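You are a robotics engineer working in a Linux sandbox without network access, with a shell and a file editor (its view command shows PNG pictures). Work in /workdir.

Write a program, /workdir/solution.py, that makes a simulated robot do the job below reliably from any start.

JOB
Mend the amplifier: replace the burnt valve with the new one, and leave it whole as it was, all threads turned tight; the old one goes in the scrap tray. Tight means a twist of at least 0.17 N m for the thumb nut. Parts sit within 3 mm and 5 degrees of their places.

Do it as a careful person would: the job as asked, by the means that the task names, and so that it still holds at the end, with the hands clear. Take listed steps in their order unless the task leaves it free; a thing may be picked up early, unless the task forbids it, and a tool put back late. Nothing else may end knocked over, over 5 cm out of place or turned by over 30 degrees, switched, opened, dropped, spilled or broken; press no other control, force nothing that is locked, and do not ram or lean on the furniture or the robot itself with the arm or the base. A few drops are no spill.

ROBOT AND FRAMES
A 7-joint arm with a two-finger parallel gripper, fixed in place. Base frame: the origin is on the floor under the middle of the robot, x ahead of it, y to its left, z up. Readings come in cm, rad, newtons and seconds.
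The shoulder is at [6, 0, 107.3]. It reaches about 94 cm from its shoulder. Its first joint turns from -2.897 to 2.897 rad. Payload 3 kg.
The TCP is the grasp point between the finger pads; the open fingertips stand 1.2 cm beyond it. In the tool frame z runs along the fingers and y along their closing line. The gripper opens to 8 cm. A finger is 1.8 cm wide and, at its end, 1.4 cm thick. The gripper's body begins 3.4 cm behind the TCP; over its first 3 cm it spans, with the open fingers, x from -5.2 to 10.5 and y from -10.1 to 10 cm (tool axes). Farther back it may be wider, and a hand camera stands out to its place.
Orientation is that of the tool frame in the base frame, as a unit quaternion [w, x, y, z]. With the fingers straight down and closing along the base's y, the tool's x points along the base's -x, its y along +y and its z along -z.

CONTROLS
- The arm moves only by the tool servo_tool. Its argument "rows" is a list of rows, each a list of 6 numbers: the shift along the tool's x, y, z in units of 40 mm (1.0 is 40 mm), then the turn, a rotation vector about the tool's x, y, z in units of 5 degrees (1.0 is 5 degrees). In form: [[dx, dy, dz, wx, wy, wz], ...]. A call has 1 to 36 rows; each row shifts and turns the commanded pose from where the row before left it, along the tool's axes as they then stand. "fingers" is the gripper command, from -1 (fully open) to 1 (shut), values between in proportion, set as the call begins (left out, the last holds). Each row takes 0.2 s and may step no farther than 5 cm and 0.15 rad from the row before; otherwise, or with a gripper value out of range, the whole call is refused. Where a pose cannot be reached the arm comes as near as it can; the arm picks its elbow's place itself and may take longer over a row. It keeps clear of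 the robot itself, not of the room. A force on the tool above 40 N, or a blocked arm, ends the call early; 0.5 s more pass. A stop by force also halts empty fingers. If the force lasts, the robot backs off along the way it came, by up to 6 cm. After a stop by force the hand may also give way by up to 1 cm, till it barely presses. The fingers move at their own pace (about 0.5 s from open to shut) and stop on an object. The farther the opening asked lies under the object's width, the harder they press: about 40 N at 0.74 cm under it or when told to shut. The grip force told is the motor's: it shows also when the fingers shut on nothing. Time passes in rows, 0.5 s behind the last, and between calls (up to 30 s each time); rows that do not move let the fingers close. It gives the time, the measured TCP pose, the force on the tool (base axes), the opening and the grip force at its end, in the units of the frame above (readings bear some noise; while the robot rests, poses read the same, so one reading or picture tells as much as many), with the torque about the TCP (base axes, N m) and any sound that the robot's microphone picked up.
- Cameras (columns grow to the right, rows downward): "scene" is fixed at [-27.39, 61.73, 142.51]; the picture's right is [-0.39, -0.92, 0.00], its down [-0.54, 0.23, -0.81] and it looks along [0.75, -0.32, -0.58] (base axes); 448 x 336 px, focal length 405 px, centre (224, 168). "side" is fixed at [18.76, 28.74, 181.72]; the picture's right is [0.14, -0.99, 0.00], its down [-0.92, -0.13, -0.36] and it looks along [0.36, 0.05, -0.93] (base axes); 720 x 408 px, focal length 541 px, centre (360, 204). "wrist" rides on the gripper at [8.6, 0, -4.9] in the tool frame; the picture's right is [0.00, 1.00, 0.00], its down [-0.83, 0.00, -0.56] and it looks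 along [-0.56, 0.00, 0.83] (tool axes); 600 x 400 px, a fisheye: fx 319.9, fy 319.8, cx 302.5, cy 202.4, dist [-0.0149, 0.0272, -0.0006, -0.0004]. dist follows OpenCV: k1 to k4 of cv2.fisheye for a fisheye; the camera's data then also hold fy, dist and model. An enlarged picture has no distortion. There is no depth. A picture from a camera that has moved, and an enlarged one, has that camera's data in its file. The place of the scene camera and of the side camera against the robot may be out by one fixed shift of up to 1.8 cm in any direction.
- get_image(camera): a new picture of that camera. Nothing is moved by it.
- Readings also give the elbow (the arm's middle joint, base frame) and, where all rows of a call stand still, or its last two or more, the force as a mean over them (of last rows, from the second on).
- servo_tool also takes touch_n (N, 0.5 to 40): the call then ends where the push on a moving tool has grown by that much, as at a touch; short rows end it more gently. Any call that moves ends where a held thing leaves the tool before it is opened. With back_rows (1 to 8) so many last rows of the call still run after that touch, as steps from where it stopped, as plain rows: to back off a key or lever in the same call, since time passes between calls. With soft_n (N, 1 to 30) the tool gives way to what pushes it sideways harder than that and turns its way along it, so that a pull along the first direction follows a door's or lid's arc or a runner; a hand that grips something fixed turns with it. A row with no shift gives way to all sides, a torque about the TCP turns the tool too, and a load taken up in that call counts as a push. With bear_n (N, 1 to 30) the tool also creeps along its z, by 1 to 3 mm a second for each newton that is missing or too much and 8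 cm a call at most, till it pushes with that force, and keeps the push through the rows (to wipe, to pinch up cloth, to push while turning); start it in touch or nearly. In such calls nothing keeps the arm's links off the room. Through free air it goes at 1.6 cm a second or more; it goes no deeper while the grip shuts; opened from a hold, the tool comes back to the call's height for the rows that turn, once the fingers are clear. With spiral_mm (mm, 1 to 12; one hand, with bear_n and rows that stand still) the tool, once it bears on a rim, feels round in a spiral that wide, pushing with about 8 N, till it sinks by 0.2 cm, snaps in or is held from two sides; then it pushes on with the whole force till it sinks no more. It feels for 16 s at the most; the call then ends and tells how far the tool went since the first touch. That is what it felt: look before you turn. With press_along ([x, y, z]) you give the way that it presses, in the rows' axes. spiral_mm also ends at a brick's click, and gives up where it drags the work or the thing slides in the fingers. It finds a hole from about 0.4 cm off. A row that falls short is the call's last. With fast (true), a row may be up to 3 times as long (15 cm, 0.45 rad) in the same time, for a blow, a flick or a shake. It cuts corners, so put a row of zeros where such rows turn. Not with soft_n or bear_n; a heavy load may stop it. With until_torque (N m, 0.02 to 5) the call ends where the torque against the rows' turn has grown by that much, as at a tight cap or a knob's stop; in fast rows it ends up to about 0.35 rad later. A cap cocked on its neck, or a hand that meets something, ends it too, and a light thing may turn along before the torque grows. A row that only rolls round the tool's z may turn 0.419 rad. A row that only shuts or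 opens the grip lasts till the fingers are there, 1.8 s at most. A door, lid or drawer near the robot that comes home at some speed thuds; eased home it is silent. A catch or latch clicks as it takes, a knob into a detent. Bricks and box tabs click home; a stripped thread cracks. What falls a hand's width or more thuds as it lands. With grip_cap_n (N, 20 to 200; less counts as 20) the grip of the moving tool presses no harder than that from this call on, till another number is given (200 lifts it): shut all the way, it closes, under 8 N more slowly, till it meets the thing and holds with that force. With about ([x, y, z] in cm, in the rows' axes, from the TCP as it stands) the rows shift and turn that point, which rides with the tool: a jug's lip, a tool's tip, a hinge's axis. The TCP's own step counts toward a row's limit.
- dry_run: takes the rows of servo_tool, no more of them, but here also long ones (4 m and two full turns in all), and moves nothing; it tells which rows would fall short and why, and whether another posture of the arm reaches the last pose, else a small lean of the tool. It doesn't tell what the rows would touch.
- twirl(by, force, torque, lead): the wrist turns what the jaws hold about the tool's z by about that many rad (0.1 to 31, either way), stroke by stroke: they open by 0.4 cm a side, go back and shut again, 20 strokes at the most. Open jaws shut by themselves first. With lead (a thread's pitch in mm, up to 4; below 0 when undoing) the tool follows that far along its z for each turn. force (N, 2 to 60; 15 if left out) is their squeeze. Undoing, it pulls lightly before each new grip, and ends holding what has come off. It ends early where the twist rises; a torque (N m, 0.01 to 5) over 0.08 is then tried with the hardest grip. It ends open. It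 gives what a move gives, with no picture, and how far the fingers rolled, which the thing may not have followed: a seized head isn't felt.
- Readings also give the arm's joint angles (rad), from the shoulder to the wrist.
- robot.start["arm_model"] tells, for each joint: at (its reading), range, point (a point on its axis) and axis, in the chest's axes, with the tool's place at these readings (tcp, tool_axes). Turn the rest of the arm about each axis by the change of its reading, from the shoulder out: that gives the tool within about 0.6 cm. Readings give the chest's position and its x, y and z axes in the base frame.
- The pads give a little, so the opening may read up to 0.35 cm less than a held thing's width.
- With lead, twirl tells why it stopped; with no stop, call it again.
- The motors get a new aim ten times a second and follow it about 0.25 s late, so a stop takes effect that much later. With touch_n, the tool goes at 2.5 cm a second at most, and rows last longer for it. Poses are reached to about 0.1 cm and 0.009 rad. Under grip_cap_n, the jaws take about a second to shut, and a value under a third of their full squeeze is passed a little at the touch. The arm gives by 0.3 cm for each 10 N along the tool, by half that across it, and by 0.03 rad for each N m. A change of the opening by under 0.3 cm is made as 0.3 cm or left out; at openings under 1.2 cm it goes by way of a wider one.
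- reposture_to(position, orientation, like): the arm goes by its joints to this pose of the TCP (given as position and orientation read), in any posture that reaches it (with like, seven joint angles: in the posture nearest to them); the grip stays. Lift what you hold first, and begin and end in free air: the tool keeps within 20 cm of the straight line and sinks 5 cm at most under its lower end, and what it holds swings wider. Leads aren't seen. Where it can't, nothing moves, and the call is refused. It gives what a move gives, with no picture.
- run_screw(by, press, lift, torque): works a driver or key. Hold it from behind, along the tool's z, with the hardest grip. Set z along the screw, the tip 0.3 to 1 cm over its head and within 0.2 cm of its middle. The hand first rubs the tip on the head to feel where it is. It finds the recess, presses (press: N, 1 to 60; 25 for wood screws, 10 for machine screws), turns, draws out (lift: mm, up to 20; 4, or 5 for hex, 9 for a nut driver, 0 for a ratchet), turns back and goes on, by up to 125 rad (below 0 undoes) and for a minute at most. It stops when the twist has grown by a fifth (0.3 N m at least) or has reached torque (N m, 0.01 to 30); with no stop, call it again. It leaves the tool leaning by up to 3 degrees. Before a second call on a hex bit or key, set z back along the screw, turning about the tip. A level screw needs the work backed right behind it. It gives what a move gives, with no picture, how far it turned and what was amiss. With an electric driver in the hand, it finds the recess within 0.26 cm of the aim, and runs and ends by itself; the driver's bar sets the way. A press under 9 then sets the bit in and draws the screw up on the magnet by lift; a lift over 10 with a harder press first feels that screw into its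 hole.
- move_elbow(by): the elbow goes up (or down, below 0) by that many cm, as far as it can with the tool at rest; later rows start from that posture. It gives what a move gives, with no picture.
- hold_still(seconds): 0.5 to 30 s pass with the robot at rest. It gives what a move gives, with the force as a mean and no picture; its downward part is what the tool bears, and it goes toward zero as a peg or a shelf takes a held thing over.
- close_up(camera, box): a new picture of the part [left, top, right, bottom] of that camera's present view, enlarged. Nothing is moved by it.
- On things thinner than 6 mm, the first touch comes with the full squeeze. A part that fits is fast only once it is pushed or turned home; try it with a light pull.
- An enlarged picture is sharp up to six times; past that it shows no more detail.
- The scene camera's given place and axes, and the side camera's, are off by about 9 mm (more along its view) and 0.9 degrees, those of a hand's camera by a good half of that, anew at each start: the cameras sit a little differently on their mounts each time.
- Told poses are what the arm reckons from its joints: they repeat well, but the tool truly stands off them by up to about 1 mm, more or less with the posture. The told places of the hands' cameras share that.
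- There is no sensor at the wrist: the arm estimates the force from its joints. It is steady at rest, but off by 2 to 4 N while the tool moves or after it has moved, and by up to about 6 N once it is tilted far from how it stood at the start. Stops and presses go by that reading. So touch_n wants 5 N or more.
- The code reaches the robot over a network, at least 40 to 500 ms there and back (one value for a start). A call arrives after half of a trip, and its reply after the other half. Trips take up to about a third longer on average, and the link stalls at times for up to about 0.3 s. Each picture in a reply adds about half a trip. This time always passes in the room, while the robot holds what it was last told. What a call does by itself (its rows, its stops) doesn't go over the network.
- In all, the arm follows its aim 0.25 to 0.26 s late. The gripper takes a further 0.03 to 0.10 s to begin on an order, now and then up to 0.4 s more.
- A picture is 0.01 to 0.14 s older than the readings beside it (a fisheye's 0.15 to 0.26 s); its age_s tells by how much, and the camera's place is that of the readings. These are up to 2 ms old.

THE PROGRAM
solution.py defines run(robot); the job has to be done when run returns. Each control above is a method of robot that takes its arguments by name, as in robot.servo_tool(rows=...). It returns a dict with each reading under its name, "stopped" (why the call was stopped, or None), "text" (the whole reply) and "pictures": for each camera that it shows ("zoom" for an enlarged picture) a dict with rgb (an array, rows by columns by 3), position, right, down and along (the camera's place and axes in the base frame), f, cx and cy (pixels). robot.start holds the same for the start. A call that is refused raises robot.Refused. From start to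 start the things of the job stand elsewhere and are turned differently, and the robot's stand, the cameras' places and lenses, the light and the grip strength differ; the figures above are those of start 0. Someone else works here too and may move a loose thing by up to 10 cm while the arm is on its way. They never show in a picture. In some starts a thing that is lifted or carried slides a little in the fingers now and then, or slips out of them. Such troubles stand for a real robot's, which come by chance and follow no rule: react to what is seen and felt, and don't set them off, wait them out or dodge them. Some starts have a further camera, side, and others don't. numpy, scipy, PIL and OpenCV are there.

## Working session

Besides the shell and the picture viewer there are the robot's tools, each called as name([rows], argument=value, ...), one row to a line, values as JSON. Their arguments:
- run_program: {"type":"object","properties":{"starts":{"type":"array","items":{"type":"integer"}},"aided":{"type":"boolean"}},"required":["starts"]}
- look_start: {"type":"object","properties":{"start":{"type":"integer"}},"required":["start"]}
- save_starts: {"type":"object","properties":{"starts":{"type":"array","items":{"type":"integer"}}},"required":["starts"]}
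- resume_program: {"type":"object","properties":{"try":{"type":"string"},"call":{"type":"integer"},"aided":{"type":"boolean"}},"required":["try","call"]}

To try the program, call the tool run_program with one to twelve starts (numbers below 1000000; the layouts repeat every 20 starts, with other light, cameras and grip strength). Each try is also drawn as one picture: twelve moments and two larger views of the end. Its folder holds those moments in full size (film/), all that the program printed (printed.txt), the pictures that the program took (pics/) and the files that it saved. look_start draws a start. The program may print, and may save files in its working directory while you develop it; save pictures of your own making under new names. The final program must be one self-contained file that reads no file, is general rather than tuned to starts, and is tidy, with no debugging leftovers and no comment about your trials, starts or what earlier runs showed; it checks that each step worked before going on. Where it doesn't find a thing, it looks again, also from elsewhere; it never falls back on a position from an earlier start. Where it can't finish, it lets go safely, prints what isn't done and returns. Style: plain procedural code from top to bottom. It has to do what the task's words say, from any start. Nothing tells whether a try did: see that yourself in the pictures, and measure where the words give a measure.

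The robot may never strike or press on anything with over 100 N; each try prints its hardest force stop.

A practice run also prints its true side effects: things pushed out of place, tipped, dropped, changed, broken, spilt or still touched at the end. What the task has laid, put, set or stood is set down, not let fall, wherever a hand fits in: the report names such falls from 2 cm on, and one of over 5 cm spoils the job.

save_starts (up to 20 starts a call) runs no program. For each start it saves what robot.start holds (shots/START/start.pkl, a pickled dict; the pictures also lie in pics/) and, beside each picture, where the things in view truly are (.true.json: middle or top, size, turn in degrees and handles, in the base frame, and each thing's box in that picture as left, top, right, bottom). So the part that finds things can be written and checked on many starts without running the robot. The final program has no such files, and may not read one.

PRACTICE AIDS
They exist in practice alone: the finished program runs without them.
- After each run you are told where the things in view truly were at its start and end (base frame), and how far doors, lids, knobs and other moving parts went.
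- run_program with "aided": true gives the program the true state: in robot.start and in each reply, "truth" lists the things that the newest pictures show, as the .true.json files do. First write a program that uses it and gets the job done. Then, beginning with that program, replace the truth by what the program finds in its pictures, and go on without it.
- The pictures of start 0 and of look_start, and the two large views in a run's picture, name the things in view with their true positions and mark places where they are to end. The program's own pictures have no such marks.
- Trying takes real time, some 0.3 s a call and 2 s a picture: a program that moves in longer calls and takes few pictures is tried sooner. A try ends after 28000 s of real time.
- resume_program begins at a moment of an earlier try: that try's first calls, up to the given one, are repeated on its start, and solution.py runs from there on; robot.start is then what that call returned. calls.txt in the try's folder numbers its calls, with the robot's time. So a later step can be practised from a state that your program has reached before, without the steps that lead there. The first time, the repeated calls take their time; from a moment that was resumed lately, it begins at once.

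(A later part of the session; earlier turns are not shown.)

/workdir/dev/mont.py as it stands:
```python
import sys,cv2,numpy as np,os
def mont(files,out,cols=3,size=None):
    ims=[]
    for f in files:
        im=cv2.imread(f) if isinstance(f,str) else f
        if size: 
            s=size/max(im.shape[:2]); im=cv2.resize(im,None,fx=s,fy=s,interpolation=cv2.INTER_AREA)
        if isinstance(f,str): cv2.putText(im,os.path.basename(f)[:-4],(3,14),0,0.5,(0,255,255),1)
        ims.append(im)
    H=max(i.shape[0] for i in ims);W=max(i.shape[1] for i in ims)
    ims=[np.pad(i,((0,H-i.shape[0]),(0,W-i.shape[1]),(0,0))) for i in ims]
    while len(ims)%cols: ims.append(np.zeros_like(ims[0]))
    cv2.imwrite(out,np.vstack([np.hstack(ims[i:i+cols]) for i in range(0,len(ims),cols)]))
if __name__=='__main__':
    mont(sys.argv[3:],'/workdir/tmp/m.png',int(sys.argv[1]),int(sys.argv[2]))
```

```bash
cd /workdir && cat dev/src/30_plan.py dev/src/40_look.py
```

```text
# ---------------------------------------------------------------- keeping clear

HAND_BODY = np.array([((-1.95, -10.3, -5), (1.95, 10.3, -3.4)), ((-2.6, -10.4, -10.5), (2.6, 10.4, -5)),
                      ((-5.2, -2.2, -8.6), (-2.5, 2.2, -3.9)),  # the box opposite the camera
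                      ((7, -1.7, -8), (10.7, 1.7, -4)), ((2.5, -0.8, -12), (8, 0.8, -6.5)),  # camera and stalk
                      ((-6.5, -9, -15), (6.5, 9, -10.5)), ((-5, -5, -26), (5, 5, -15))])  # wrist
FINGER = np.array([((-0.9, 0, -0.8), (0.9, 1.45, 1.2)), ((-1.05, 0, -3.4), (1.05, 2.6, -0.8))])


def finger_boxes(width):
    one = FINGER + [0, width / 2, 0]
    other = one.copy()
    other[..., 1] = -one[:, ::-1, 1]
    return np.vstack([one, other])


def thing(sort, position, frame=np.eye(3)):
    return SimpleNamespace(sort=sort, position=position, frame=frame)


def points_of(item):
    return item.position + item.sort.points @ item.frame.T


def held_at(position, frame):
    """The held thing as it stands when the tool has this pose."""
    return thing(S.grip.sort, position + frame @ S.grip.position, frame @ S.grip.frame)


def obstacles(*spared):
    """Points all over what must not be touched."""
    return np.vstack([S.fixtures] + [points_of(item) for name, item in S.things.items()
                                     if name not in (S.holding, *spared)])


def gap_to(cloud, position, frame, boxes):
    """The least distance from a cloud of points to boxes at a pose, up to 5 cm."""
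    local = (cloud - position) @ frame
    local = local[((local > boxes[:, 0].min(axis=0) - 5) & (local < boxes[:, 1].max(axis=0) + 5)).all(axis=1)]
    outside = np.maximum(np.maximum(boxes[:, 0] - local[:, None], local[:, None] - boxes[:, 1]), 0)
    return math.sqrt((outside ** 2).sum(axis=-1).min(initial=25))


def room_for(item, cloud):
    return gap_to(cloud, item.position, item.frame, np.array([(-item.sort.half, item.sort.half)]))


def has_room(load, cloud):
    """Whether a carried thing is clear of the table and all on it."""
    return room_for(load, cloud) > 1.0 and points_of(load)[:, 2].min() > S.origin[2] + 3.5


def lowest(position, frame, boxes):
    """The height over the table of the lowest corner of boxes at a pose."""
    return position[2] - S.origin[2] + (boxes * frame[2]).min(axis=1).sum(axis=1).min()


def clearance(position, frame, width, cloud):
    boxes = np.vstack([HAND_BODY, finger_boxes(width)])
    return min(gap_to(cloud, position, frame, boxes), lowest(position, frame, HAND_BODY))


def reachable(position, frame, cloud):
    q = posture(position, frame)
    if q is None or min((q - S.joint_low).min(), (S.joint_high - q).min()) < 0.12 or q[3] < 0.6:
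        return False
    wrist = forward(q)[2][5]
    return wrist[2] > S.origin[2] + 9 and np.linalg.norm(cloud - wrist, axis=1).min() > 9


def option(cost, position, frame, width):
    return SimpleNamespace(cost=cost, position=position, frame=frame, width=width)


def choose(options, cloud, least=0.25):
    """The cheapest pose that the arm reaches and that the hand can come down to; None if there is none."""
    free = []
    for pose in options:
        gap = clearance(pose.position, pose.frame, pose.width, cloud)
        if gap >= least and clearance(pose.position + 5 * UP, pose.frame, pose.width, cloud) >= least:
            pose.cost += 1 / gap
            free.append(pose)
    for pose in sorted(free, key=lambda pose: pose.cost):
        if all(reachable(pose.position + z * UP, pose.frame, cloud) for z in (0, 8)):
            return pose
    return None


def swing(position, frame):
    """How far the hand has to turn to come to a pose."""
    return abs(split(position, frame)[1] - present_heading())


def travel(position, frame):
    """Go up, across and down to a pose, no higher than it takes to clear everything."""
    cloud, (start, start_frame) = obstacles(), S.aim

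    def passes(p, R):
        if S.holding and not has_room(held_at(p, R), cloud):
            return False
        return clearance(p, R, S.width, cloud) > 1.0 and lowest(p, R, finger_boxes(S.width)) > 3.5

    for height in max(start[2], position[2]) + np.arange(0, 36, 1.5):
        over_start, over_goal = np.array([*start[:2], height]), np.array([*position[:2], height])
        poses = [(over_start, start_frame)] + path((over_start, start_frame), (over_goal, frame), 1.5)
        if all(passes(*pose) for pose in poses):
            break
    else:
        raise Mishap("there is no free way")
    if height > start[2] + 0.1:
        go(over_start, step=2.5)
    if abs(S.joints[2]) > 0.4:
        take_reading(S.robot.move_elbow(by=30))
    go(over_goal, frame, step=3.0)
    if height > position[2] + 0.1:
        go(position, frame, step=2.0)


# ---------------------------------------------------------------- looking

def look():
    """The wrist camera's view, without the fingers."""
    rest()
    view = corrected(view_of(S.robot.get_image(camera="wrist")["pictures"]["wrist"]), S.frame, S.camera_error)
    for low, high in finger_boxes(S.width):
        hide(view, S.position + box_points(low - 0.1, high + 0.1) @ S.frame.T)
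    return view


def look_past():
    """The same, without what the fingers hold."""
    view = look()
    if S.holding:
        hide(view, points_of(held_at(S.position, S.frame)))
    return view


def look_down(spot, height):
    """Look from straight above a spot, from that height or as little higher as the hand needs."""
    options, cloud = [], obstacles()
    for more in (0, 3, 6, 10, 15):
        for heading in S.back + np.arange(12) * 30 * DEG:
            frame = hand(heading, -20 * DEG)
            position = spot + (height + more) * UP - frame @ S.camera
            if not S.holding or has_room(held_at(position, frame), cloud):
                options.append(option(0.2 * more + swing(position, frame), position, frame, S.width))
    pose = choose(options, cloud, 1.5)
    if pose is None:
        raise Mishap("a place cannot be looked at")
    travel(pose.position, pose.frame)
    return look_past()


def hide_amplifier(view):
    for low, high in AMPLIFIER + [((-10.7, -1.6, CHASSIS_TOP), (10.7, 1.6, NUT_TOP))]:
        hide(view, S.origin + box_points(low, high, 3.0) @ S.axes.T)
    return view


def bar_in(view):
    """The likeliest pair of nuts on a red bar: how well they fit, and the middles of their tops."""
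    spots = [part.mean(axis=0)[::-1] for part in blobs(view.colours["brass"] > 0.6, 6)[:25]]
    spots = [spot for spot in spots if ray(view, spot)[2] < -0.1]
    best = (0.0, None)
    for pair in itertools.combinations(spots, 2):
        under = [at_height(view, spot, view.position[2] - 1) for spot in pair]
        z = view.position[2] - 2 * STUD_U / apart(*under)
        if not 60 < z < 115:
            continue
        nuts = np.array([at_height(view, spot, z) for spot in pair]) + 0.4 * UP
        frame = turn(heading_of(nuts[1] - nuts[0]) * UP)
        fits = [contrast(view, BAR.outline[::2], nuts.mean(axis=0) - 1.8 * UP, frame, 0.8)]
        fits += [contrast(view, NUT.outline[:1], nut - 0.65 * UP, frame, 0.7) for nut in nuts]
        if min(fits) > best[0]:
            best = (min(fits), nuts)
    return best


def set_bench(nuts):
    """Lay the bench axes through the nuts' tops; the amplifier's back is its side away from the robot."""
    S.origin = nuts.mean(axis=0) - NUT_TOP * UP
    S.back = heading_of(nuts[1] - nuts[0]) + math.pi / 2
    if level(S.back) @ (S.origin - S.shoulder) < 0:
        S.back += math.pi
    S.axes = turn((S.back - math.pi / 2) * UP)


def find_amplifier():
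    """Take a hint from the first pictures, or look round for one, and confirm it from above."""
    home, height = S.position.copy(), S.position[2]
    hints = sorted((bar_in(view_of(picture)) for picture in S.robot.start["pictures"].values()),
                   key=lambda hint: -hint[0])
    for bearing in [None] * len(hints) + [0, 40, -40, 80, -80]:
        if bearing is None:
            fit, nuts = hints.pop(0)
        else:
            go(S.shoulder + turn(bearing * DEG * UP) @ (home - S.shoulder), hand(bearing * DEG))
            fit, nuts = bar_in(look())
        if fit < 0.25:
            continue
        set_bench(nuts)
        over = bench(0, -8, 36)
        if not move(np.array([*over[:2], max(height, over[2])]), hand(S.back)) or not move(over):
            continue
        fit, nuts = bar_in(look())
        if fit > 0.45:
            set_bench(nuts)
            return
    raise Trouble("the amplifier was not found")


def nut_hole(view, top):
    """The middle of the hole in a nut whose top is about at that place; None if no hole shows."""
    for _ in range(2):
        near = top + square(0.65, 0.025)
        cool, radius = sample(view, "cool", near), apart(near, top)
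        if np.isnan(cool).any():
            return None
        weight = ramp(cool - np.median(cool[(radius > 0.55) & (radius < 0.65)]), 0.2, 0.5) * (radius < 0.6)
        if weight.sum() < 100:
            return None
        top = np.tensordot(weight, near) / weight.sum()
    return top


def fit_camera(sightings, nut_height=None):
    """Work out how the wrist camera sits and where the nuts are, from sightings of their holes."""
    def nuts_of(x):
        return np.column_stack([x[6:10].reshape(2, 2), [x[10]] * 2])

    def misfit(x):
        nuts = nuts_of(x)
        off = [x[:3] / 0.8, x[3:6] / 0.01, [(apart(*nuts) - 2 * STUD_U) / 0.05]]
        if nut_height is not None:
            off.append([(x[10] - nut_height) / 0.02])
        for view, frame, side, pixel in sightings:
            view = corrected(view, frame, x[:6])
            off.append(np.cross(ray(view, pixel), nuts[side] - 0.1 * UP - view.position) / 0.04)
        return np.concatenate(off)

    start = [*S.camera_error, *bench(-STUD_U, 0, 0)[:2], *bench(STUD_U, 0, NUT_TOP)]
    x = least_squares(misfit, start, loss="soft_l1", x_scale=[1] * 3 + [0.05] * 3 + [1] * 5).x
    S.camera_error = x[:6]
    set_bench(nuts_of(x))
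    dbg("camera", len(sightings), x[:3].round(2), (x[3:6] / DEG).round(2), "rms", misfit(x)[8:].std().round(2) * 0.04, "origin", S.origin.round(2), "back", round(S.back / DEG, 2))


def calibrate():
    """Sight the nuts from all round, and feel the bar for its height."""
    sightings = []
    for place, heading, pitch in (((0, -1, 26), 0, 0), ((-3.4, 0, 27), -90, 0), ((-6, 0, 24), -60, 20),
                                  ((4, -1, 23), 30, 20), ((3.4, 0, 27), 90, 0), ((0, 0, 26), 150, 0),
                                  ((-3, 0, 27), 90, -25), ((2, 0, 21), 90, 0)):
        if not move(bench(*place), hand(S.back + heading * DEG, pitch * DEG)):
            continue
        view = look()
        as_told = corrected(view, S.frame, -S.camera_error)
        for side, u in enumerate((-STUD_U, STUD_U)):
            middle, _, fit = match(view, NUT, bench(u, 0, NUT_TOP - 0.65), 2.5)
            hole = nut_hole(view, middle + 0.65 * UP) if fit > 0.45 else None
            if hole is not None:
                sightings.append((as_told, S.frame, side, project(view, hole)))
        if len(sightings) > 2:
            fit_camera(sightings)
    if len(sightings) < 8:
        raise Trouble("the nuts were not seen well enough")
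    fingers(0)
    go(bench(0, 0, BAR_TOP + 2.4))
    if feel(bench(0, 0, BAR_TOP + 0.4), S.origin[2] + BAR_TOP + 1.2):
        rest()
        fit_camera(sightings, S.position[2] - 1.2 - BAR_TOP + NUT_TOP)
    rise(5)
    fingers(8)


def from_edge(points):
    """How far points lie behind the table's front edge."""
    return on_bench(points)[..., 1] - S.front


def on_table(points):
    """Whether points lie over the table, outside the amplifier."""
    u, v, _ = np.moveaxis(on_bench(points), -1, 0)
    return (v > S.front) & (v < 16) & ((abs(u) > 15) | (v < -4.2))


def spot_thing(view, sort, near, reach):
    """A thing of that sort lying on the table in a view, and how well it fits."""
    centre = np.array([*near[:2], S.origin[2] + sort.half[2]])
    position, frame, fit = match(view, sort, centre, reach, on_table)
    return thing(sort, position, frame), fit


def survey():
    """Map the table: its extent, the loose things of the job, and whatever else stands on it."""
    S.fixtures = S.origin + np.vstack([box_points(*box) for box in AMPLIFIER] + [BEHIND]) @ S.axes.T
    S.things = {"bar": thing(BAR, bench(0, 0, BAR_TOP - 0.5), S.axes)}
    for side, u in (("left", -1), ("right", 1)):
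        S.things[side + " nut"] = thing(NUT, bench(u * STUD_U, 0, NUT_TOP - 0.65))
        S.things[side + " valve"] = thing(STANDING_VALVE, bench(u * SOCKET_U, 0, VALVE_TOP - VALVE_END), S.axes)
    views = []
    for u in (0, 22, -22, -38):
        travel(bench(u, -10, 30), hand(S.back, -20 * DEG))
        if not views:
            view, before = look(), np.array([bench(u, v, 0) for u in range(-20, 21) for v in range(-17, -8)])
            S.wood = [np.nanmedian(sample(view, colour, before)) for colour in ("warm", "cool")]
        views.append(hide_amplifier(look()))
    cells = np.array([[bench(u, v, 0) for v in range(-35, 17)] for u in range(-60, 46)])
    woods = np.array([sample(view, "wood", cells) for view in views])
    wood, seen = (woods > 0.5).any(axis=0), np.isfinite(woods).any(axis=0)
    share = (woods > 0.5).sum(axis=(0, 1)) / np.maximum(np.isfinite(woods).sum(axis=(0, 1)), 1)
    S.front = on_bench(cells[0, 1 + np.argmax(share[2:25] - share[:23])])[1]
    for name, sort in (("tray", TRAY), ("holder", HOLDER), ("new valve", NEW_VALVE)):
        item, fit = max((spot_thing(view, sort, view.position, 24) for view in views), key=lambda seen: seen[1])
        dbg("survey", name, on_bench(item.position).round(1), round(fit, 2))
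        if fit > 0.5:
            S.things[name] = item
    others = cells[ndimage.binary_opening(seen & ~wood, np.ones((2, 2))) & on_table(cells)]
    for item in S.things.values():
        others = others[(abs((others - item.position) @ item.frame) > item.sort.half + 3.5).any(axis=1)]
    others = others[cKDTree(S.fixtures).query(others)[0] > 3.5]
    S.fixtures = np.vstack([S.fixtures, others + 2 * UP, others + 4.5 * UP])
    dbg("clutter", len(others), on_bench(others)[:, 0].max(initial=-99).round(), "front", S.front)


def locate(name, sort):
    """Find a thing that lies on the table, where it last was or anywhere else, and sight it from above."""
    close = 28 if sort.half[0] > 6 else 17
    places = [(S.things[name].position, close, 12), (S.things[name].position, 30, 20)] if name in S.things else []
    places += [(bench(u, v, 0), 30, 20) for u, v in ((-22, -6), (0, -14), (22, -6), (-36, -4), (-22, 8), (22, 8))]
    for spot, height, reach in places:
        for _ in range(3):
            spot = np.array([*spot[:2], S.origin[2]])
            view = hide_amplifier(look_down(spot, height))
            item, fit = spot_thing(view, sort, spot, reach)
            dbg("locate", name, on_bench(item.position).round(2), round(wrap(heading_of(item.frame[:, 0]) - S.back + math.pi / 2) / DEG, 1), round(fit, 2))
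            if fit < 0.45:
                break
            if apart(item.position, spot) < 2.5 and height == close:
                if fit < 0.58:
                    break
                S.things[name] = item
                return item, view
            spot, height, reach = item.position, close, 6
    raise Trouble(f"the {name} was not found")
```

```bash
cd /workdir && cat dev/src/50_handle.py
```

```text
# ---------------------------------------------------------------- taking and putting

def must_choose(options, *spared):
    pose = choose(options, obstacles(*spared))
    if pose is None:
        raise Mishap("the hand has no room")
    return pose


def from_above(position, headings, width):
    return [option(0.3 * swing(position, hand(heading)), position, hand(heading), width) for heading in headings]


def all_round(count=24):
    return S.back + np.arange(count) * 2 * math.pi / count


def still_there(name):
    """Check from where the hand hovers that a thing on the table has not been moved."""
    item, view = S.things[name], look_past()
    fit = contrast(view, item.sort.outline, item.position, item.frame)
    dbg("still there", name, round(fit, 2))
    if fit < 0.0:
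        raise Mishap(f"the {name} is no longer where it was")


def reach_for(pose, name=None):
    """Bring the open fingers down round a thing; a named one is looked at once more on the way."""
    fingers(pose.width)
    travel(pose.position + 4.5 * UP, pose.frame)
    if name:
        still_there(name)
    if feel(pose.position, step=0.3):
        raise Mishap("the fingers met something on their way down")


def grip(name, size):
    """Shut the fingers on a thing, which has to prove as wide as it should be."""
    fingers(0)
    if not size - 0.45 < S.width < size + 0.25:
        raise Mishap(f"the {name} is not between the fingers")
    item = S.things[name]
    S.grip = thing(item.sort, (item.position - S.position) @ S.frame * [1, 0, 1], S.frame.T @ item.frame)
    S.holding = name


def release(width):
    S.things[S.holding] = held_at(S.position, S.frame)
    fingers(width)


def grip_centred(name, size, pose):
    """Grip a round thing one way and then across, which brings it to the middle of the fingers."""
    grip(name, size)
    cloud = obstacles()
    for way in sorted((1, -1), key=lambda way: swing(pose.position, turn(way * 1.5 * UP) @ pose.frame)):
        frames = [turn(way * angle * DEG * UP) @ pose.frame for angle in (30, 60, 90)]
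        if (all(clearance(pose.position, frame, size + 1.2, cloud) > 0.3 for frame in frames)
                and reachable(pose.position, frames[-1], cloud) and swing(pose.position, frames[-1]) < 2):
            centre = S.position.copy()
            release(size + 1.2)
            go(centre, frames[-1])
            grip(name, size)
            S.grip.position[0] = 0.0
            return


def ease():
    """Take the push off the tool after it has borne on something."""
    for _ in range(4):
        rest()
        if S.force[2] < 4:
            break
        servo([[*(0.01 * S.force[2] * S.frame[2]), 0, 0, 0]])
    aim_at_reading()


def set_down(pose):
    """Lower the held thing till it is borne, and let go of it."""
    travel(pose.position + 3 * UP, pose.frame)
    look()
    feel(pose.position - 0.7 * UP, pose.position[2])
    if S.position[2] > pose.position[2] + 0.8:
        raise Mishap(f"the {S.holding} did not come to rest where it should")
    release(pose.width)
    rise(4)


def park(suits=None):
    """Put the held thing down, tilted as it is, on a free part of the table."""
    cloud, load = obstacles(), held_at(*S.aim)
    around = cKDTree(cloud[cloud[:, 2] < S.origin[2] + 6, :2])
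    busy = [S.things[name].position for name in ("new valve", "holder") if name in S.things and name != S.holding]
    spots = np.array([bench(u, v, load.sort.half[2]) for u in range(-40, 40, 2) for v in range(-21, 12)])
    options = []
    for angle in all_round(8) - present_heading():
        spin = turn(angle * UP)
        frame = spin @ S.aim[1]
        feet = spots[:, None] + box_points(-load.sort.half, load.sort.half, 3.0) @ (spin @ load.frame).T
        room = np.minimum(around.query(feet[..., :2])[0], 1.5 * from_edge(feet)).min(axis=1)
        crowding = sum(np.maximum(0, 16 - apart(feet, place).min(axis=1)) for place in busy)
        costs = 20 / room.clip(0.1, 8) + 0.3 * crowding + 0.04 * apart(spots, load.position)
        for i in [i for i in np.argsort(costs) if room[i] > 2.5][:40]:
            position = spots[i] - frame @ S.grip.position
            options.append(option(costs[i] + 0.3 * swing(position, frame), position, frame, S.width + 1.5))
    while True:
        pose = must_choose(options)
        if suits is None or suits(held_at(pose.position, pose.frame)):
            break
        options = [other for other in options if other.frame is not pose.frame or apart(other.position, pose.position) > 4]
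    name = S.holding
    S.place[name] = "table"
    dbg("park", name, on_bench(pose.position).round(1))
    set_down(pose)


# ---------------------------------------------------------------- the nuts

def stud(side, z):
    return bench(side * STUD_U, 0, z)


def nut_name(side):
    return "left nut" if side < 0 else "right nut"


def twirl(**options):
    take_reading(S.robot.twirl(**options))
    aim_at_reading()


def feel_studs():
    """Grip each nut two ways: the hand gives toward the stud, which tells where that stands."""
    tops = []
    for side in (-1, 1):
        top = stud(side, NUT_TOP)
        fingers(4.5)
        for angle in (-45, 45, -45):
            frame = hand(easy_heading(top) + angle * DEG)
            if apart(S.position, top) > 1:
                reach_for(option(0, top + 0.15 * UP, frame, 4.5))
            else:
                go(top + 0.15 * UP, frame)
            grip(nut_name(side), NUT_SIZE[0])
            rest()
            top = top + S.frame[:, 1] * ((S.position - top) @ S.frame[:, 1]) * [1, 1, 0]
            dbg("stud", side, on_bench(top).round(3))
            fingers(4.5)
        tops.append(top)
        rise(3)
    set_bench(np.array(tops))
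    dbg("studs apart", apart(*tops), S.origin, S.back / DEG)


def take_nut_off(side):
    name = nut_name(side)
    if S.place[name] == "amplifier":
        top = S.things[name].position + (NUT_SIZE[2] / 2 + 0.15) * UP
        top[:2] = stud(side, 0)[:2]
        reach_for(option(0, top, hand(easy_heading(top)), 4.0))
        for _ in range(6):
            twirl(by=-31, force=20, lead=-1.0)
            if "come off" in S.stopped:
                break
            S.things[name].position[2] = S.position[2] - NUT_SIZE[2] / 2 - 0.15
        else:
            raise Mishap(f"the {name} does not come off")
        grip(name, NUT_SIZE[0])
        S.grip.position[2] = NUT_SIZE[2] / 2 + 0.15
        S.place[name] = "table"
        rise(2.5)
    if S.holding:
        park()


def put_nut_on(side):
    name = nut_name(side)
    if S.holding:
        park()
    nut, _ = locate(name, NUT)
    pose = must_choose(from_above(nut.position + (NUT_SIZE[2] / 2 + 0.15) * UP, all_round(), 4.5), name)
    reach_for(pose, name)
    grip_centred(name, NUT_SIZE[0], pose)
    look()
    rise(3)
    frame = hand(easy_heading(stud(side, 0)))
    start = stud(side, BAR_TOP + 0.6 + NUT_SIZE[2] / 2) - frame @ S.grip.position
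    travel(start + 2.5 * UP, frame)
    look()
    feel(start - 0.3 * UP, start[2])
    if S.position[2] > start[2] + 0.3:
        servo([STILL] * 4, bear_n=10, spiral_mm=4)
        ease()
        if S.position[2] > start[2] + 0.3:
            raise Mishap(f"the {name} does not go on its stud")
    release(3.4)
    S.place[name] = "amplifier"
    for _ in range(3):
        twirl(by=25, force=40, lead=1.0, torque=0.25)
        if S.stopped or S.position[2] < S.origin[2] + NUT_TOP + 0.1:
            break
    S.things[name] = thing(NUT, stud(side, NUT_TOP - NUT_SIZE[2] / 2))
    fingers(4.0)
    rise(3)


def tighten(side):
    """Turn a nut with the hardest grip till the twist stands well over what the wrist reads when free."""
    name, top = nut_name(side), stud(side, NUT_TOP + 0.12)
    first = easy_heading(top) + 60 * DEG
    reach_for(option(0, top, hand(first + 10 * DEG), 4.0))
    for _ in range(12):
        go(top, hand(first + 10 * DEG))
        go(top, hand(first))
        rest()
        free = S.reading["moment"][2]
        grip(name, NUT_SIZE[0])
        for step in range(1, 25):
            move(top, hand(first - step * 5 * DEG), loaded=True)
            twist = S.reading["moment"][2] - free
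            if twist > 0.3:
                break
        dbg("twist", side, step, round(twist, 2), round(free, 2))
        release(4.0)
        if twist > 0.3:
            rise(3)
            return
    raise Mishap(f"the {name} does not get tight")


# ---------------------------------------------------------------- the bar

def bar_grasps(bar):
    """Grips a little off the bar's middle, so that the camera sees the hole on its side."""
    return [pose for way in (1, -1) for pose in from_above(
        bar.position + way * 1.5 * bar.frame[:, 0] + (BAR_SIZE[2] / 2 + 0.35) * UP,
        [heading_of(-way * bar.frame[:, 0])], 4.5)]


def take_bar_off():
    if S.place["bar"] == "amplifier":
        S.things["bar"] = thing(BAR, bench(0, 0, BAR_TOP - BAR_SIZE[2] / 2), S.axes)
        reach_for(must_choose(bar_grasps(S.things["bar"]), "bar", "left valve", "right valve"))
        grip("bar", BAR_SIZE[1])
        look()
        S.place["bar"] = "table"
        go(S.aim[0] + 3.5 * UP, step=0.5)
    if S.holding:
        park()


def put_bar_on():
    if S.holding:
        park()
    bar, _ = locate("bar", BAR)
    reach_for(must_choose(bar_grasps(bar), "bar"), "bar")
    grip("bar", BAR_SIZE[1])
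    look()
    rise(3)
    middle = bench(0, 0, BAR_TOP - BAR_SIZE[2] / 2)
    frame = min((hand(S.back + way * math.pi / 2) for way in (1, -1)),
                key=lambda frame: abs(split(middle, frame)[1] - easy_heading(middle)))
    seat = middle - frame @ S.grip.position
    travel(seat + 4 * UP, frame)
    look()
    feel(seat - 0.3 * UP, seat[2])
    if S.position[2] > seat[2] + 0.3:
        servo([STILL] * 4, bear_n=10, spiral_mm=4)
        ease()
        if S.position[2] > seat[2] + 0.3:
            raise Mishap("the bar does not go on its studs")
    release(4.5)
    S.place["bar"] = "amplifier"
    rise(4)


# ---------------------------------------------------------------- the valves

def find_burnt_valve():
    """The burnt valve is the one with the darker glass."""
    view = look_down(bench(0, 0, VALVE_TOP), 18)
    shades = {side: np.nanmedian(sample(view, "dark", bench(side * SOCKET_U, 0, VALVE_TOP - 0.4) + square(0.7, 0.1)))
              for side in (-1, 1)}
    dbg("shades", shades)
    if not abs(shades[1] - shades[-1]) > 0.3:
        raise Mishap("the burnt valve cannot be told from the good one")
    S.side = max(shades, key=shades.get)
    middle = S.things.pop("left valve" if S.side < 0 else "right valve").position
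    S.things["old valve"] = thing(OLD_VALVE, middle, upright(S.back))
    S.place["old valve"] = "amplifier"


def upright(heading):
    """The frame of a valve that stands on its pins, with what was its upper side toward heading."""
    return np.column_stack([-UP, np.cross(UP, level(heading)), level(heading)])


def grip_lean():
    """The pitch of the hand at which the held valve stands upright."""
    return math.atan2(S.grip.frame[0, 0], S.grip.frame[2, 0])


def tray_layings(tray):
    """Poses that lay the held valve in the tray, level or with its pins a little down."""
    options, walls = [], points_of(tray)
    for heading, dip, along in itertools.product(all_round(), (2, 10, 16, 22, 28), (-3, -1.5, 0, 1.5, 3)):
        frame = hand(heading, grip_lean() - (90 - dip) * DEG)
        height = TRAY_FLOOR - TRAY.half[2] + BASE_RADIUS + VALVE_FOOT * math.sin(dip * DEG)
        position = tray.position + along * tray.frame[:, 0] + height * UP - frame @ S.grip.position
        room = room_for(held_at(position, frame), walls)
        if room > 0.8:
            options.append(option(0.1 * dip + 1.5 / room, position, frame, 4.2))
    return options


def scrap_old_valve():
    name = "old valve"
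    if S.place[name] == "amplifier":
        locate("tray", TRAY)
        top = bench(S.side * SOCKET_U, 0, 0)
        options = [option(0.1 * (45 - pitch) + 0.5 * (z - 11.5), top + z * UP,
                          hand(S.back + aside * DEG, pitch * DEG), 4.2)
                   for pitch in (45, 40, 35, 30, 25) for aside in range(-60, 61, 10) for z in (11.5, 12.0, 12.4)]
        reach_for(must_choose(options, name))
        grip(name, 2 * GLASS_RADIUS)
        look()
        S.place[name] = "table"
        go(S.aim[0] + 3 * UP, step=0.3)
        look()
    set_down(must_choose(tray_layings(S.things["tray"])))
    S.place[name] = "tray"


def valve_grasps(valve, pitches, places):
    """Grips across a lying valve, with the fingers leaning toward its pins by each pitch."""
    options = []
    for pitch, along, width in itertools.product(pitches, places, (5.5, 4.2)):
        frame = hand(heading_of(valve.frame[:, 0]) + math.pi, -pitch * DEG)
        position = valve.position + along * valve.frame[:, 0]
        position[2] = S.origin[2] + 1.7
        cost = 0.04 * abs(pitch - pitches[0]) + 0.5 * abs(along - places[0]) + 0.5 * (5.5 - width)
        options.append(option(cost, position, frame, width))
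    return options


def lifting_grasp(valve):
    """A grip by which a lying valve can be stood up; None if the hand has no room for one."""
    return choose(valve_grasps(valve, (45, 50, 55, 40, 35), (-2.0, -2.6, -1.4)), obstacles("new valve"), 0.4)


def stand_new_valve():
    name = "new valve"
    if not S.holding:
        locate("holder", HOLDER)
        valve, _ = locate(name, NEW_VALVE)
        pose = lifting_grasp(valve)
        if pose is None:
            raise Trouble("restaging is needed")
        reach_for(pose, name)
        valve.frame = valve.frame @ turn([0, -2.3 * DEG, 0])
        grip(name, 2 * GLASS_RADIUS)
        look()
        rise(4)
    holder = S.things["holder"]
    middle = holder.position + (HOLDER.half[2] + VALVE_FOOT) * UP
    options = []
    for heading in all_round():
        frame = hand(heading, grip_lean())
        position = middle - frame @ S.grip.position
        options.append(option(0.3 * swing(position, frame), position, frame, 5.0))
    pose = must_choose(options)
    travel(pose.position + 4 * UP, pose.frame)
    still_there("holder")
    for offset in [0 * UP] + [r * level(a) for r in (0.25, 0.45) for a in all_round(6)]:
        go(pose.position + offset + 2 * UP, step=1.0)
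        feel(pose.position + offset - 0.6 * UP, pose.position[2])
        if S.position[2] < pose.position[2] + 0.6:
            break
        rise(0.7)
    else:
        raise Mishap("the new valve does not go into the holder")
    release(pose.width)
    S.things[name] = thing(STANDING_VALVE, middle)
    S.place[name] = "holder"
    rise(5)


def plug_new_valve():
    name = "new valve"
    valve = S.things[name]
    pose = must_choose(from_above(valve.position + 2.65 * UP, all_round(), 5.5), name)
    reach_for(pose, name)
    grip_centred(name, 2 * GLASS_RADIUS, pose)
    look()
    rise(3)
    seat = bench(S.side * SOCKET_U, 0, VALVE_TOP - VALVE_END + S.grip.position[2])
    frame = hand(S.back + S.side * math.pi / 2 + 25 * DEG)
    seat -= frame[:, 0] * S.grip.position[0]
    travel(seat + 3 * UP, frame)
    look()
    feel(seat - 0.2 * UP, seat[2] + 1.05)
    for _ in range(7):
        if S.position[2] < seat[2] + 0.6:
            break
        servo([[0, 0, 0, 0, 0, 0.15]] * 12, bear_n=5, until_torque=0.15)
    else:
        ease()
        raise Mishap("the new valve's pins do not find their holes")
    S.heard = ""
    for _ in range(3):
        servo([STILL] * 10, bear_n=28)
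        if "snap" in S.heard:
            break
    ease()
    if "snap" not in S.heard:
        raise Mishap("the new valve does not snap home")
    release(4.6)
    S.place[name] = "amplifier"
    rise(5)


# ---------------------------------------------------------------- the job

def carry_out(step, *arguments):
    """Do a step, and after a mishap get clear and do it again."""
    for _ in range(4):
        dbg("=== step", step.__name__, arguments)
        try:
            return step(*arguments)
        except Mishap as mishap:
            print(f"{mishap}; trying again")
            dbg("!!! mishap", mishap)
            reason = mishap
            if not S.holding:
                fingers(max(S.width, 4.5))
            move(S.aim[0] + 3 * UP, step=1.0)
    raise Trouble(reason)


def run(robot):
    S.robot, S.holding, S.heard = robot, None, ""
    S.wood, S.camera_error = (0.25, -0.45), np.zeros(6)
    S.place = {"left nut": "amplifier", "right nut": "amplifier", "bar": "amplifier", "new valve": "table"}
    take_reading(robot.start)
    aim_at_reading()
    read_arm_model(robot.start)
    S.camera = (np.array(robot.start["pictures"]["wrist"]["position"]) - S.position) @ S.frame
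    try:
        for step, *arguments in ([find_amplifier], [calibrate], [survey], [feel_studs], [take_nut_off, -1], [take_nut_off, 1],
                                 [take_bar_off], [find_burnt_valve], [scrap_old_valve], [stand_new_valve], [plug_new_valve], [put_bar_on],
                                 [put_nut_on, -1], [put_nut_on, 1], [tighten, -1], [tighten, 1]):
            carry_out(step, *arguments)
        rise(10)
    except (Trouble, robot.Refused) as trouble:
        print("not done:", step.__name__, trouble)
```

```bash
cd /workdir && cat dev/lib.py dev/pics.py dev/log.sh && cat tmp/t10.py tmp/x1.py && ls runs | tail -20 && nproc
```

```text
import pickle,glob,numpy as np,cv2,math,sys,os,re,importlib.util,types
sys.path.insert(0,'/workdir/dev')
import tools
from mont import mont
def loadp(f):
    p,st=pickle.load(open(f,'rb')); p['rgb']=cv2.imdecode(np.frombuffer(p['rgb'],np.uint8),1); return p,st
def surv(s): return sorted(glob.glob(f'/workdir/runs/01[789]_start{s}/p0*.pkl'))
def sol(files=None):
    m=types.ModuleType('sol'); src=''.join(open(f).read() for f in (files or sorted(glob.glob('/workdir/dev/src/*.py'))))
    m.dbg=lambda *a:None
    exec(compile(src,'sol','exec'),m.__dict__); return m
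def bgr(a): return np.ascontiguousarray(a[:,:,::-1])
def layout(m,s):
    """put layout s into module m's state, as after survey"""
    L=pickle.load(open('/workdir/tmp/layouts.pkl','rb'))[s]; S=m.S; st=tools.start(s); o,u,v=tools.amp(s)
    m.read_arm_model(st); S.holding=None; S.heard=''; m.take_reading(st); m.aim_at_reading()
    m.set_bench(np.array([o+[0,0,90.2]-9.2*u,o+[0,0,90.2]+9.2*u])); S.front=-21
    S.fixtures = S.origin + np.vstack([m.box_points(*box) for box in m.AMPLIFIER] + [m.BEHIND]+[np.array([(a,b,z) for a in range(-60,-50) for b in range(-15,16) for z in (2,4.5)])]) @ S.axes.T
    S.things={"bar": m.thing(m.BAR, m.bench(0, 0, m.BAR_TOP - 0.5), S.axes),'tray':m.thing(m.TRAY,m.bench(26,-1,1.5),m.turn(S.back*m.UP)),'holder':m.thing(m.HOLDER,*L['holder']),'new valve':m.thing(m.NEW_VALVE,*L['valve'])}
    for side, u in (("left", -1), ("right", 1)):
        S.things[side + " nut"] = m.thing(m.NUT, m.bench(u * 9.2, 0, 15.55))
        S.things[side + " valve"] = m.thing(m.STANDING_VALVE, m.bench(u * 3.6, 0, 9.15), S.axes)
    S.joints=m.posture(m.bench(-20,-10,20),m.hand(S.back)); S.position=m.bench(-20,-10,20); S.frame=m.hand(S.back); m.aim_at_reading()
    S.camera=np.array([8.6,0,-4.9]); S.place={}
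"""pics.py run who-substring|numbers [cols size] -> tmp/m.png"""
import sys; sys.path.insert(0,'/workdir/dev')
from lib import *
def pick(run,key):
    fs=sorted(glob.glob(run+'/p[0-9]*.pkl'))
    if re.fullmatch(r'[0-9,]+',key): return [f for f in fs if int(os.path.basename(f)[1:-4]) in map(int,key.split(','))]
    return [f for f in fs if re.search(key,loadp(f)[1]['who'])]
if __name__=='__main__':
    ims=[]
    for run in sys.argv[1].split(','):
      for f in pick(run,sys.argv[2]):
        p,st=loadp(f); im=bgr(p['rgb']); im=np.clip(im*(110/max(np.median(im),40)),0,255).astype(np.uint8)
        cv2.putText(im,os.path.basename(f)[1:-4]+' '+st['who'].replace('look_past<','').replace('<carry_out','')[5:50],(3,18),0,0.6,(0,255,255),2); ims.append(im)
    mont(ims,'/workdir/tmp/m.png',int(sys.argv[3]) if len(sys.argv)>3 else 4,int(sys.argv[4]) if len(sys.argv)>4 else 400)
#!/bin/bash
# usage: log.sh rundir [from [to]]  compact log
d=$1; a=${2:-0}; b=${3:-99999}
awk -v a=$a -v b=$b '{ if (match($0,/^   #[0-9]+/)) { n=substr($1,2)+0 } if (n>=a && n<=b) print }' $d/log.txt | sed "s/ q\[[^]]*\]//; s/servo_ //; s/'//g; s/the force on the tool changed by as much[^[]*/TOUCH /; s/^   #/#/; s/  */ /g; s/, /,/g" | cut -c1-${W:-190}
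import sys,time; sys.path.insert(0,'dev')
from lib import *
m=sol(); globals().update({k:v for k,v in vars(m).items() if not k.startswith('__')})
ims=[]
for s in range(20):
    layout(m,s); im=np.full((230,300,3),255,np.uint8)
    def px(P): b=on_bench(P); return np.stack([(b[...,0]+45)*6,(16-b[...,1])*6],-1).astype(int)
    for x,y in px(obstacles()[obstacles()[:,2]<S.origin[2]+6]): cv2.circle(im,(x,y),1,(90,90,90),-1)
    v=S.things['new valve']; cv2.arrowedLine(im,tuple(px(v.position)),tuple(px(v.position+7*v.frame[:,0])),(0,0,255),2)
    cloud=obstacles('new valve'); best=(-1,)
    for side,pitch,roll,along,z in itertools.product((0,math.pi),(0,-15,15,-30),(0,12,-12),(-2.6,-1.5,-0.3,2.0),(1.7,2.2)):
        fr=turn(roll*DEG*v.frame[:,0])@hand(heading_of(v.frame[:,0])+side,pitch*DEG)
        up=turn(roll*DEG*v.frame[:,0])@UP
        P=v.position+along*v.frame[:,0]+(z-1.55)*up
        w=4.0 if along<1 else 4.2
        g=min(clearance(P,fr,w,cloud),lowest(P,fr,finger_boxes(w))+0.5)
        if g>best[0]+0.05 and reachable(P,fr,cloud): best=(round(g,2),round(side),pitch,roll,along,z)
    l=lifting_grasp(v)
    cv2.putText(im,'%d %s %s'%(s,'L' if l else '',' '.join(map(str,best))),(2,222),0,0.5,(255,0,0),1); ims.append(im)
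mont(ims,'tmp/m.png',5)

def stroke(valve, shift, bear):
    options = []
    for heading, pitch, along in itertools.product(all_round(), (0, 10, 20), (-2.5, -1.2, 0.3, 2.0)):
        frame = hand(heading, pitch * DEG)
        top = valve.position + along * valve.frame[:, 0] + (1.6 if along > 1 else 1.45) * UP
        across = shift - (shift @ valve.frame[:, 0]) * valve.frame[:, 0]
        position = top - frame @ [0.8 if pitch else 0, 0, 1.2] - (0 if pitch else across / 4)
        if clearance(position + shift, frame, 0, obstacles("new valve")) > 0.3:
            options.append(option(0.2 * pitch + 0.3 * abs(along) + 0.1 * swing(position, frame) + 0.5 * abs(frame[:, 0] @ unit(shift)), position, frame, 0))
    pose = must_choose(options, "new valve")
    dbg("stroke", (shift @ S.axes).round(1), "at", ((pose.position - valve.position) @ valve.frame).round(1), "z", (pose.frame[:, 2] @ S.axes).round(2), "y", (pose.frame[:, 1] @ S.axes).round(2))
    fingers(0)
    travel(pose.position + 2.5 * UP, pose.frame)
    feel(pose.position - 0.5 * UP, pose.position[2])
    if bear:
        move(S.aim[0] + shift, step=0.15, loaded=True, bear_n=5, press_along=list(-UP @ S.frame))
    else:
        move(S.aim[0] - 0.12 * UP, loaded=True)
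        move(S.aim[0] + shift, step=0.15, loaded=True)
    look()
    go(S.aim[0] + 0.6 * UP, step=0.1)
    rise(2)
    fingers(8)
    new, _ = locate("new valve", NEW_VALVE)
    dbg("moved", ((new.position - valve.position) @ S.axes).round(2), "turned", round(wrap(heading_of(new.frame[:, 0]) - heading_of(valve.frame[:, 0])) / DEG, 1))
    return new

def run(robot):
    S.robot, S.holding, S.heard = robot, None, ""
    S.wood, S.camera_error = (0.25, -0.45), np.zeros(6)
    S.place = {}
    take_reading(robot.start)
    aim_at_reading()
    read_arm_model(robot.start)
    S.camera = (np.array(robot.start["pictures"]["wrist"]["position"]) - S.position) @ S.frame
    for step in (find_amplifier, calibrate, survey):
        carry_out(step)
    carry_out(lambda: None)
    locate("holder", HOLDER)
    valve, _ = locate("new valve", NEW_VALVE)
    u, v, _ = on_bench(valve.position)
    def side(way): return valve.frame[:, 1] * np.sign(valve.frame[:, 1] @ S.axes @ way)
    def ax(way): return valve.frame[:, 0] * np.sign(valve.frame[:, 0] @ S.axes @ way)
    if u > -21 and v > 3:
        for bear in (0, 1, 0):
            valve = stroke(valve, 3 * side([-1, 0, 0]), bear)
    elif u > -21:
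        for bear in (0, 1):
            valve = stroke(valve, 4 * ax([0, -1, 0]), bear)
        valve = stroke(valve, 4 * side([1, 0, 0]), 0)
    else:
        for bear in (0, 1):
            valve = stroke(valve, 3 * side([0, 1, 0]), bear)
        valve = stroke(valve, 4 * ax([-1, 0, 0]), 0)
025_start0
026_start0
026_start1
027_start0
028_start1
028_start10
028_start11
028_start12
028_start14
028_start2
028_start3
028_start4
028_start5
028_start6
028_start7
028_start9
029_start13
029_start16
029_start18
029_start4
2
```

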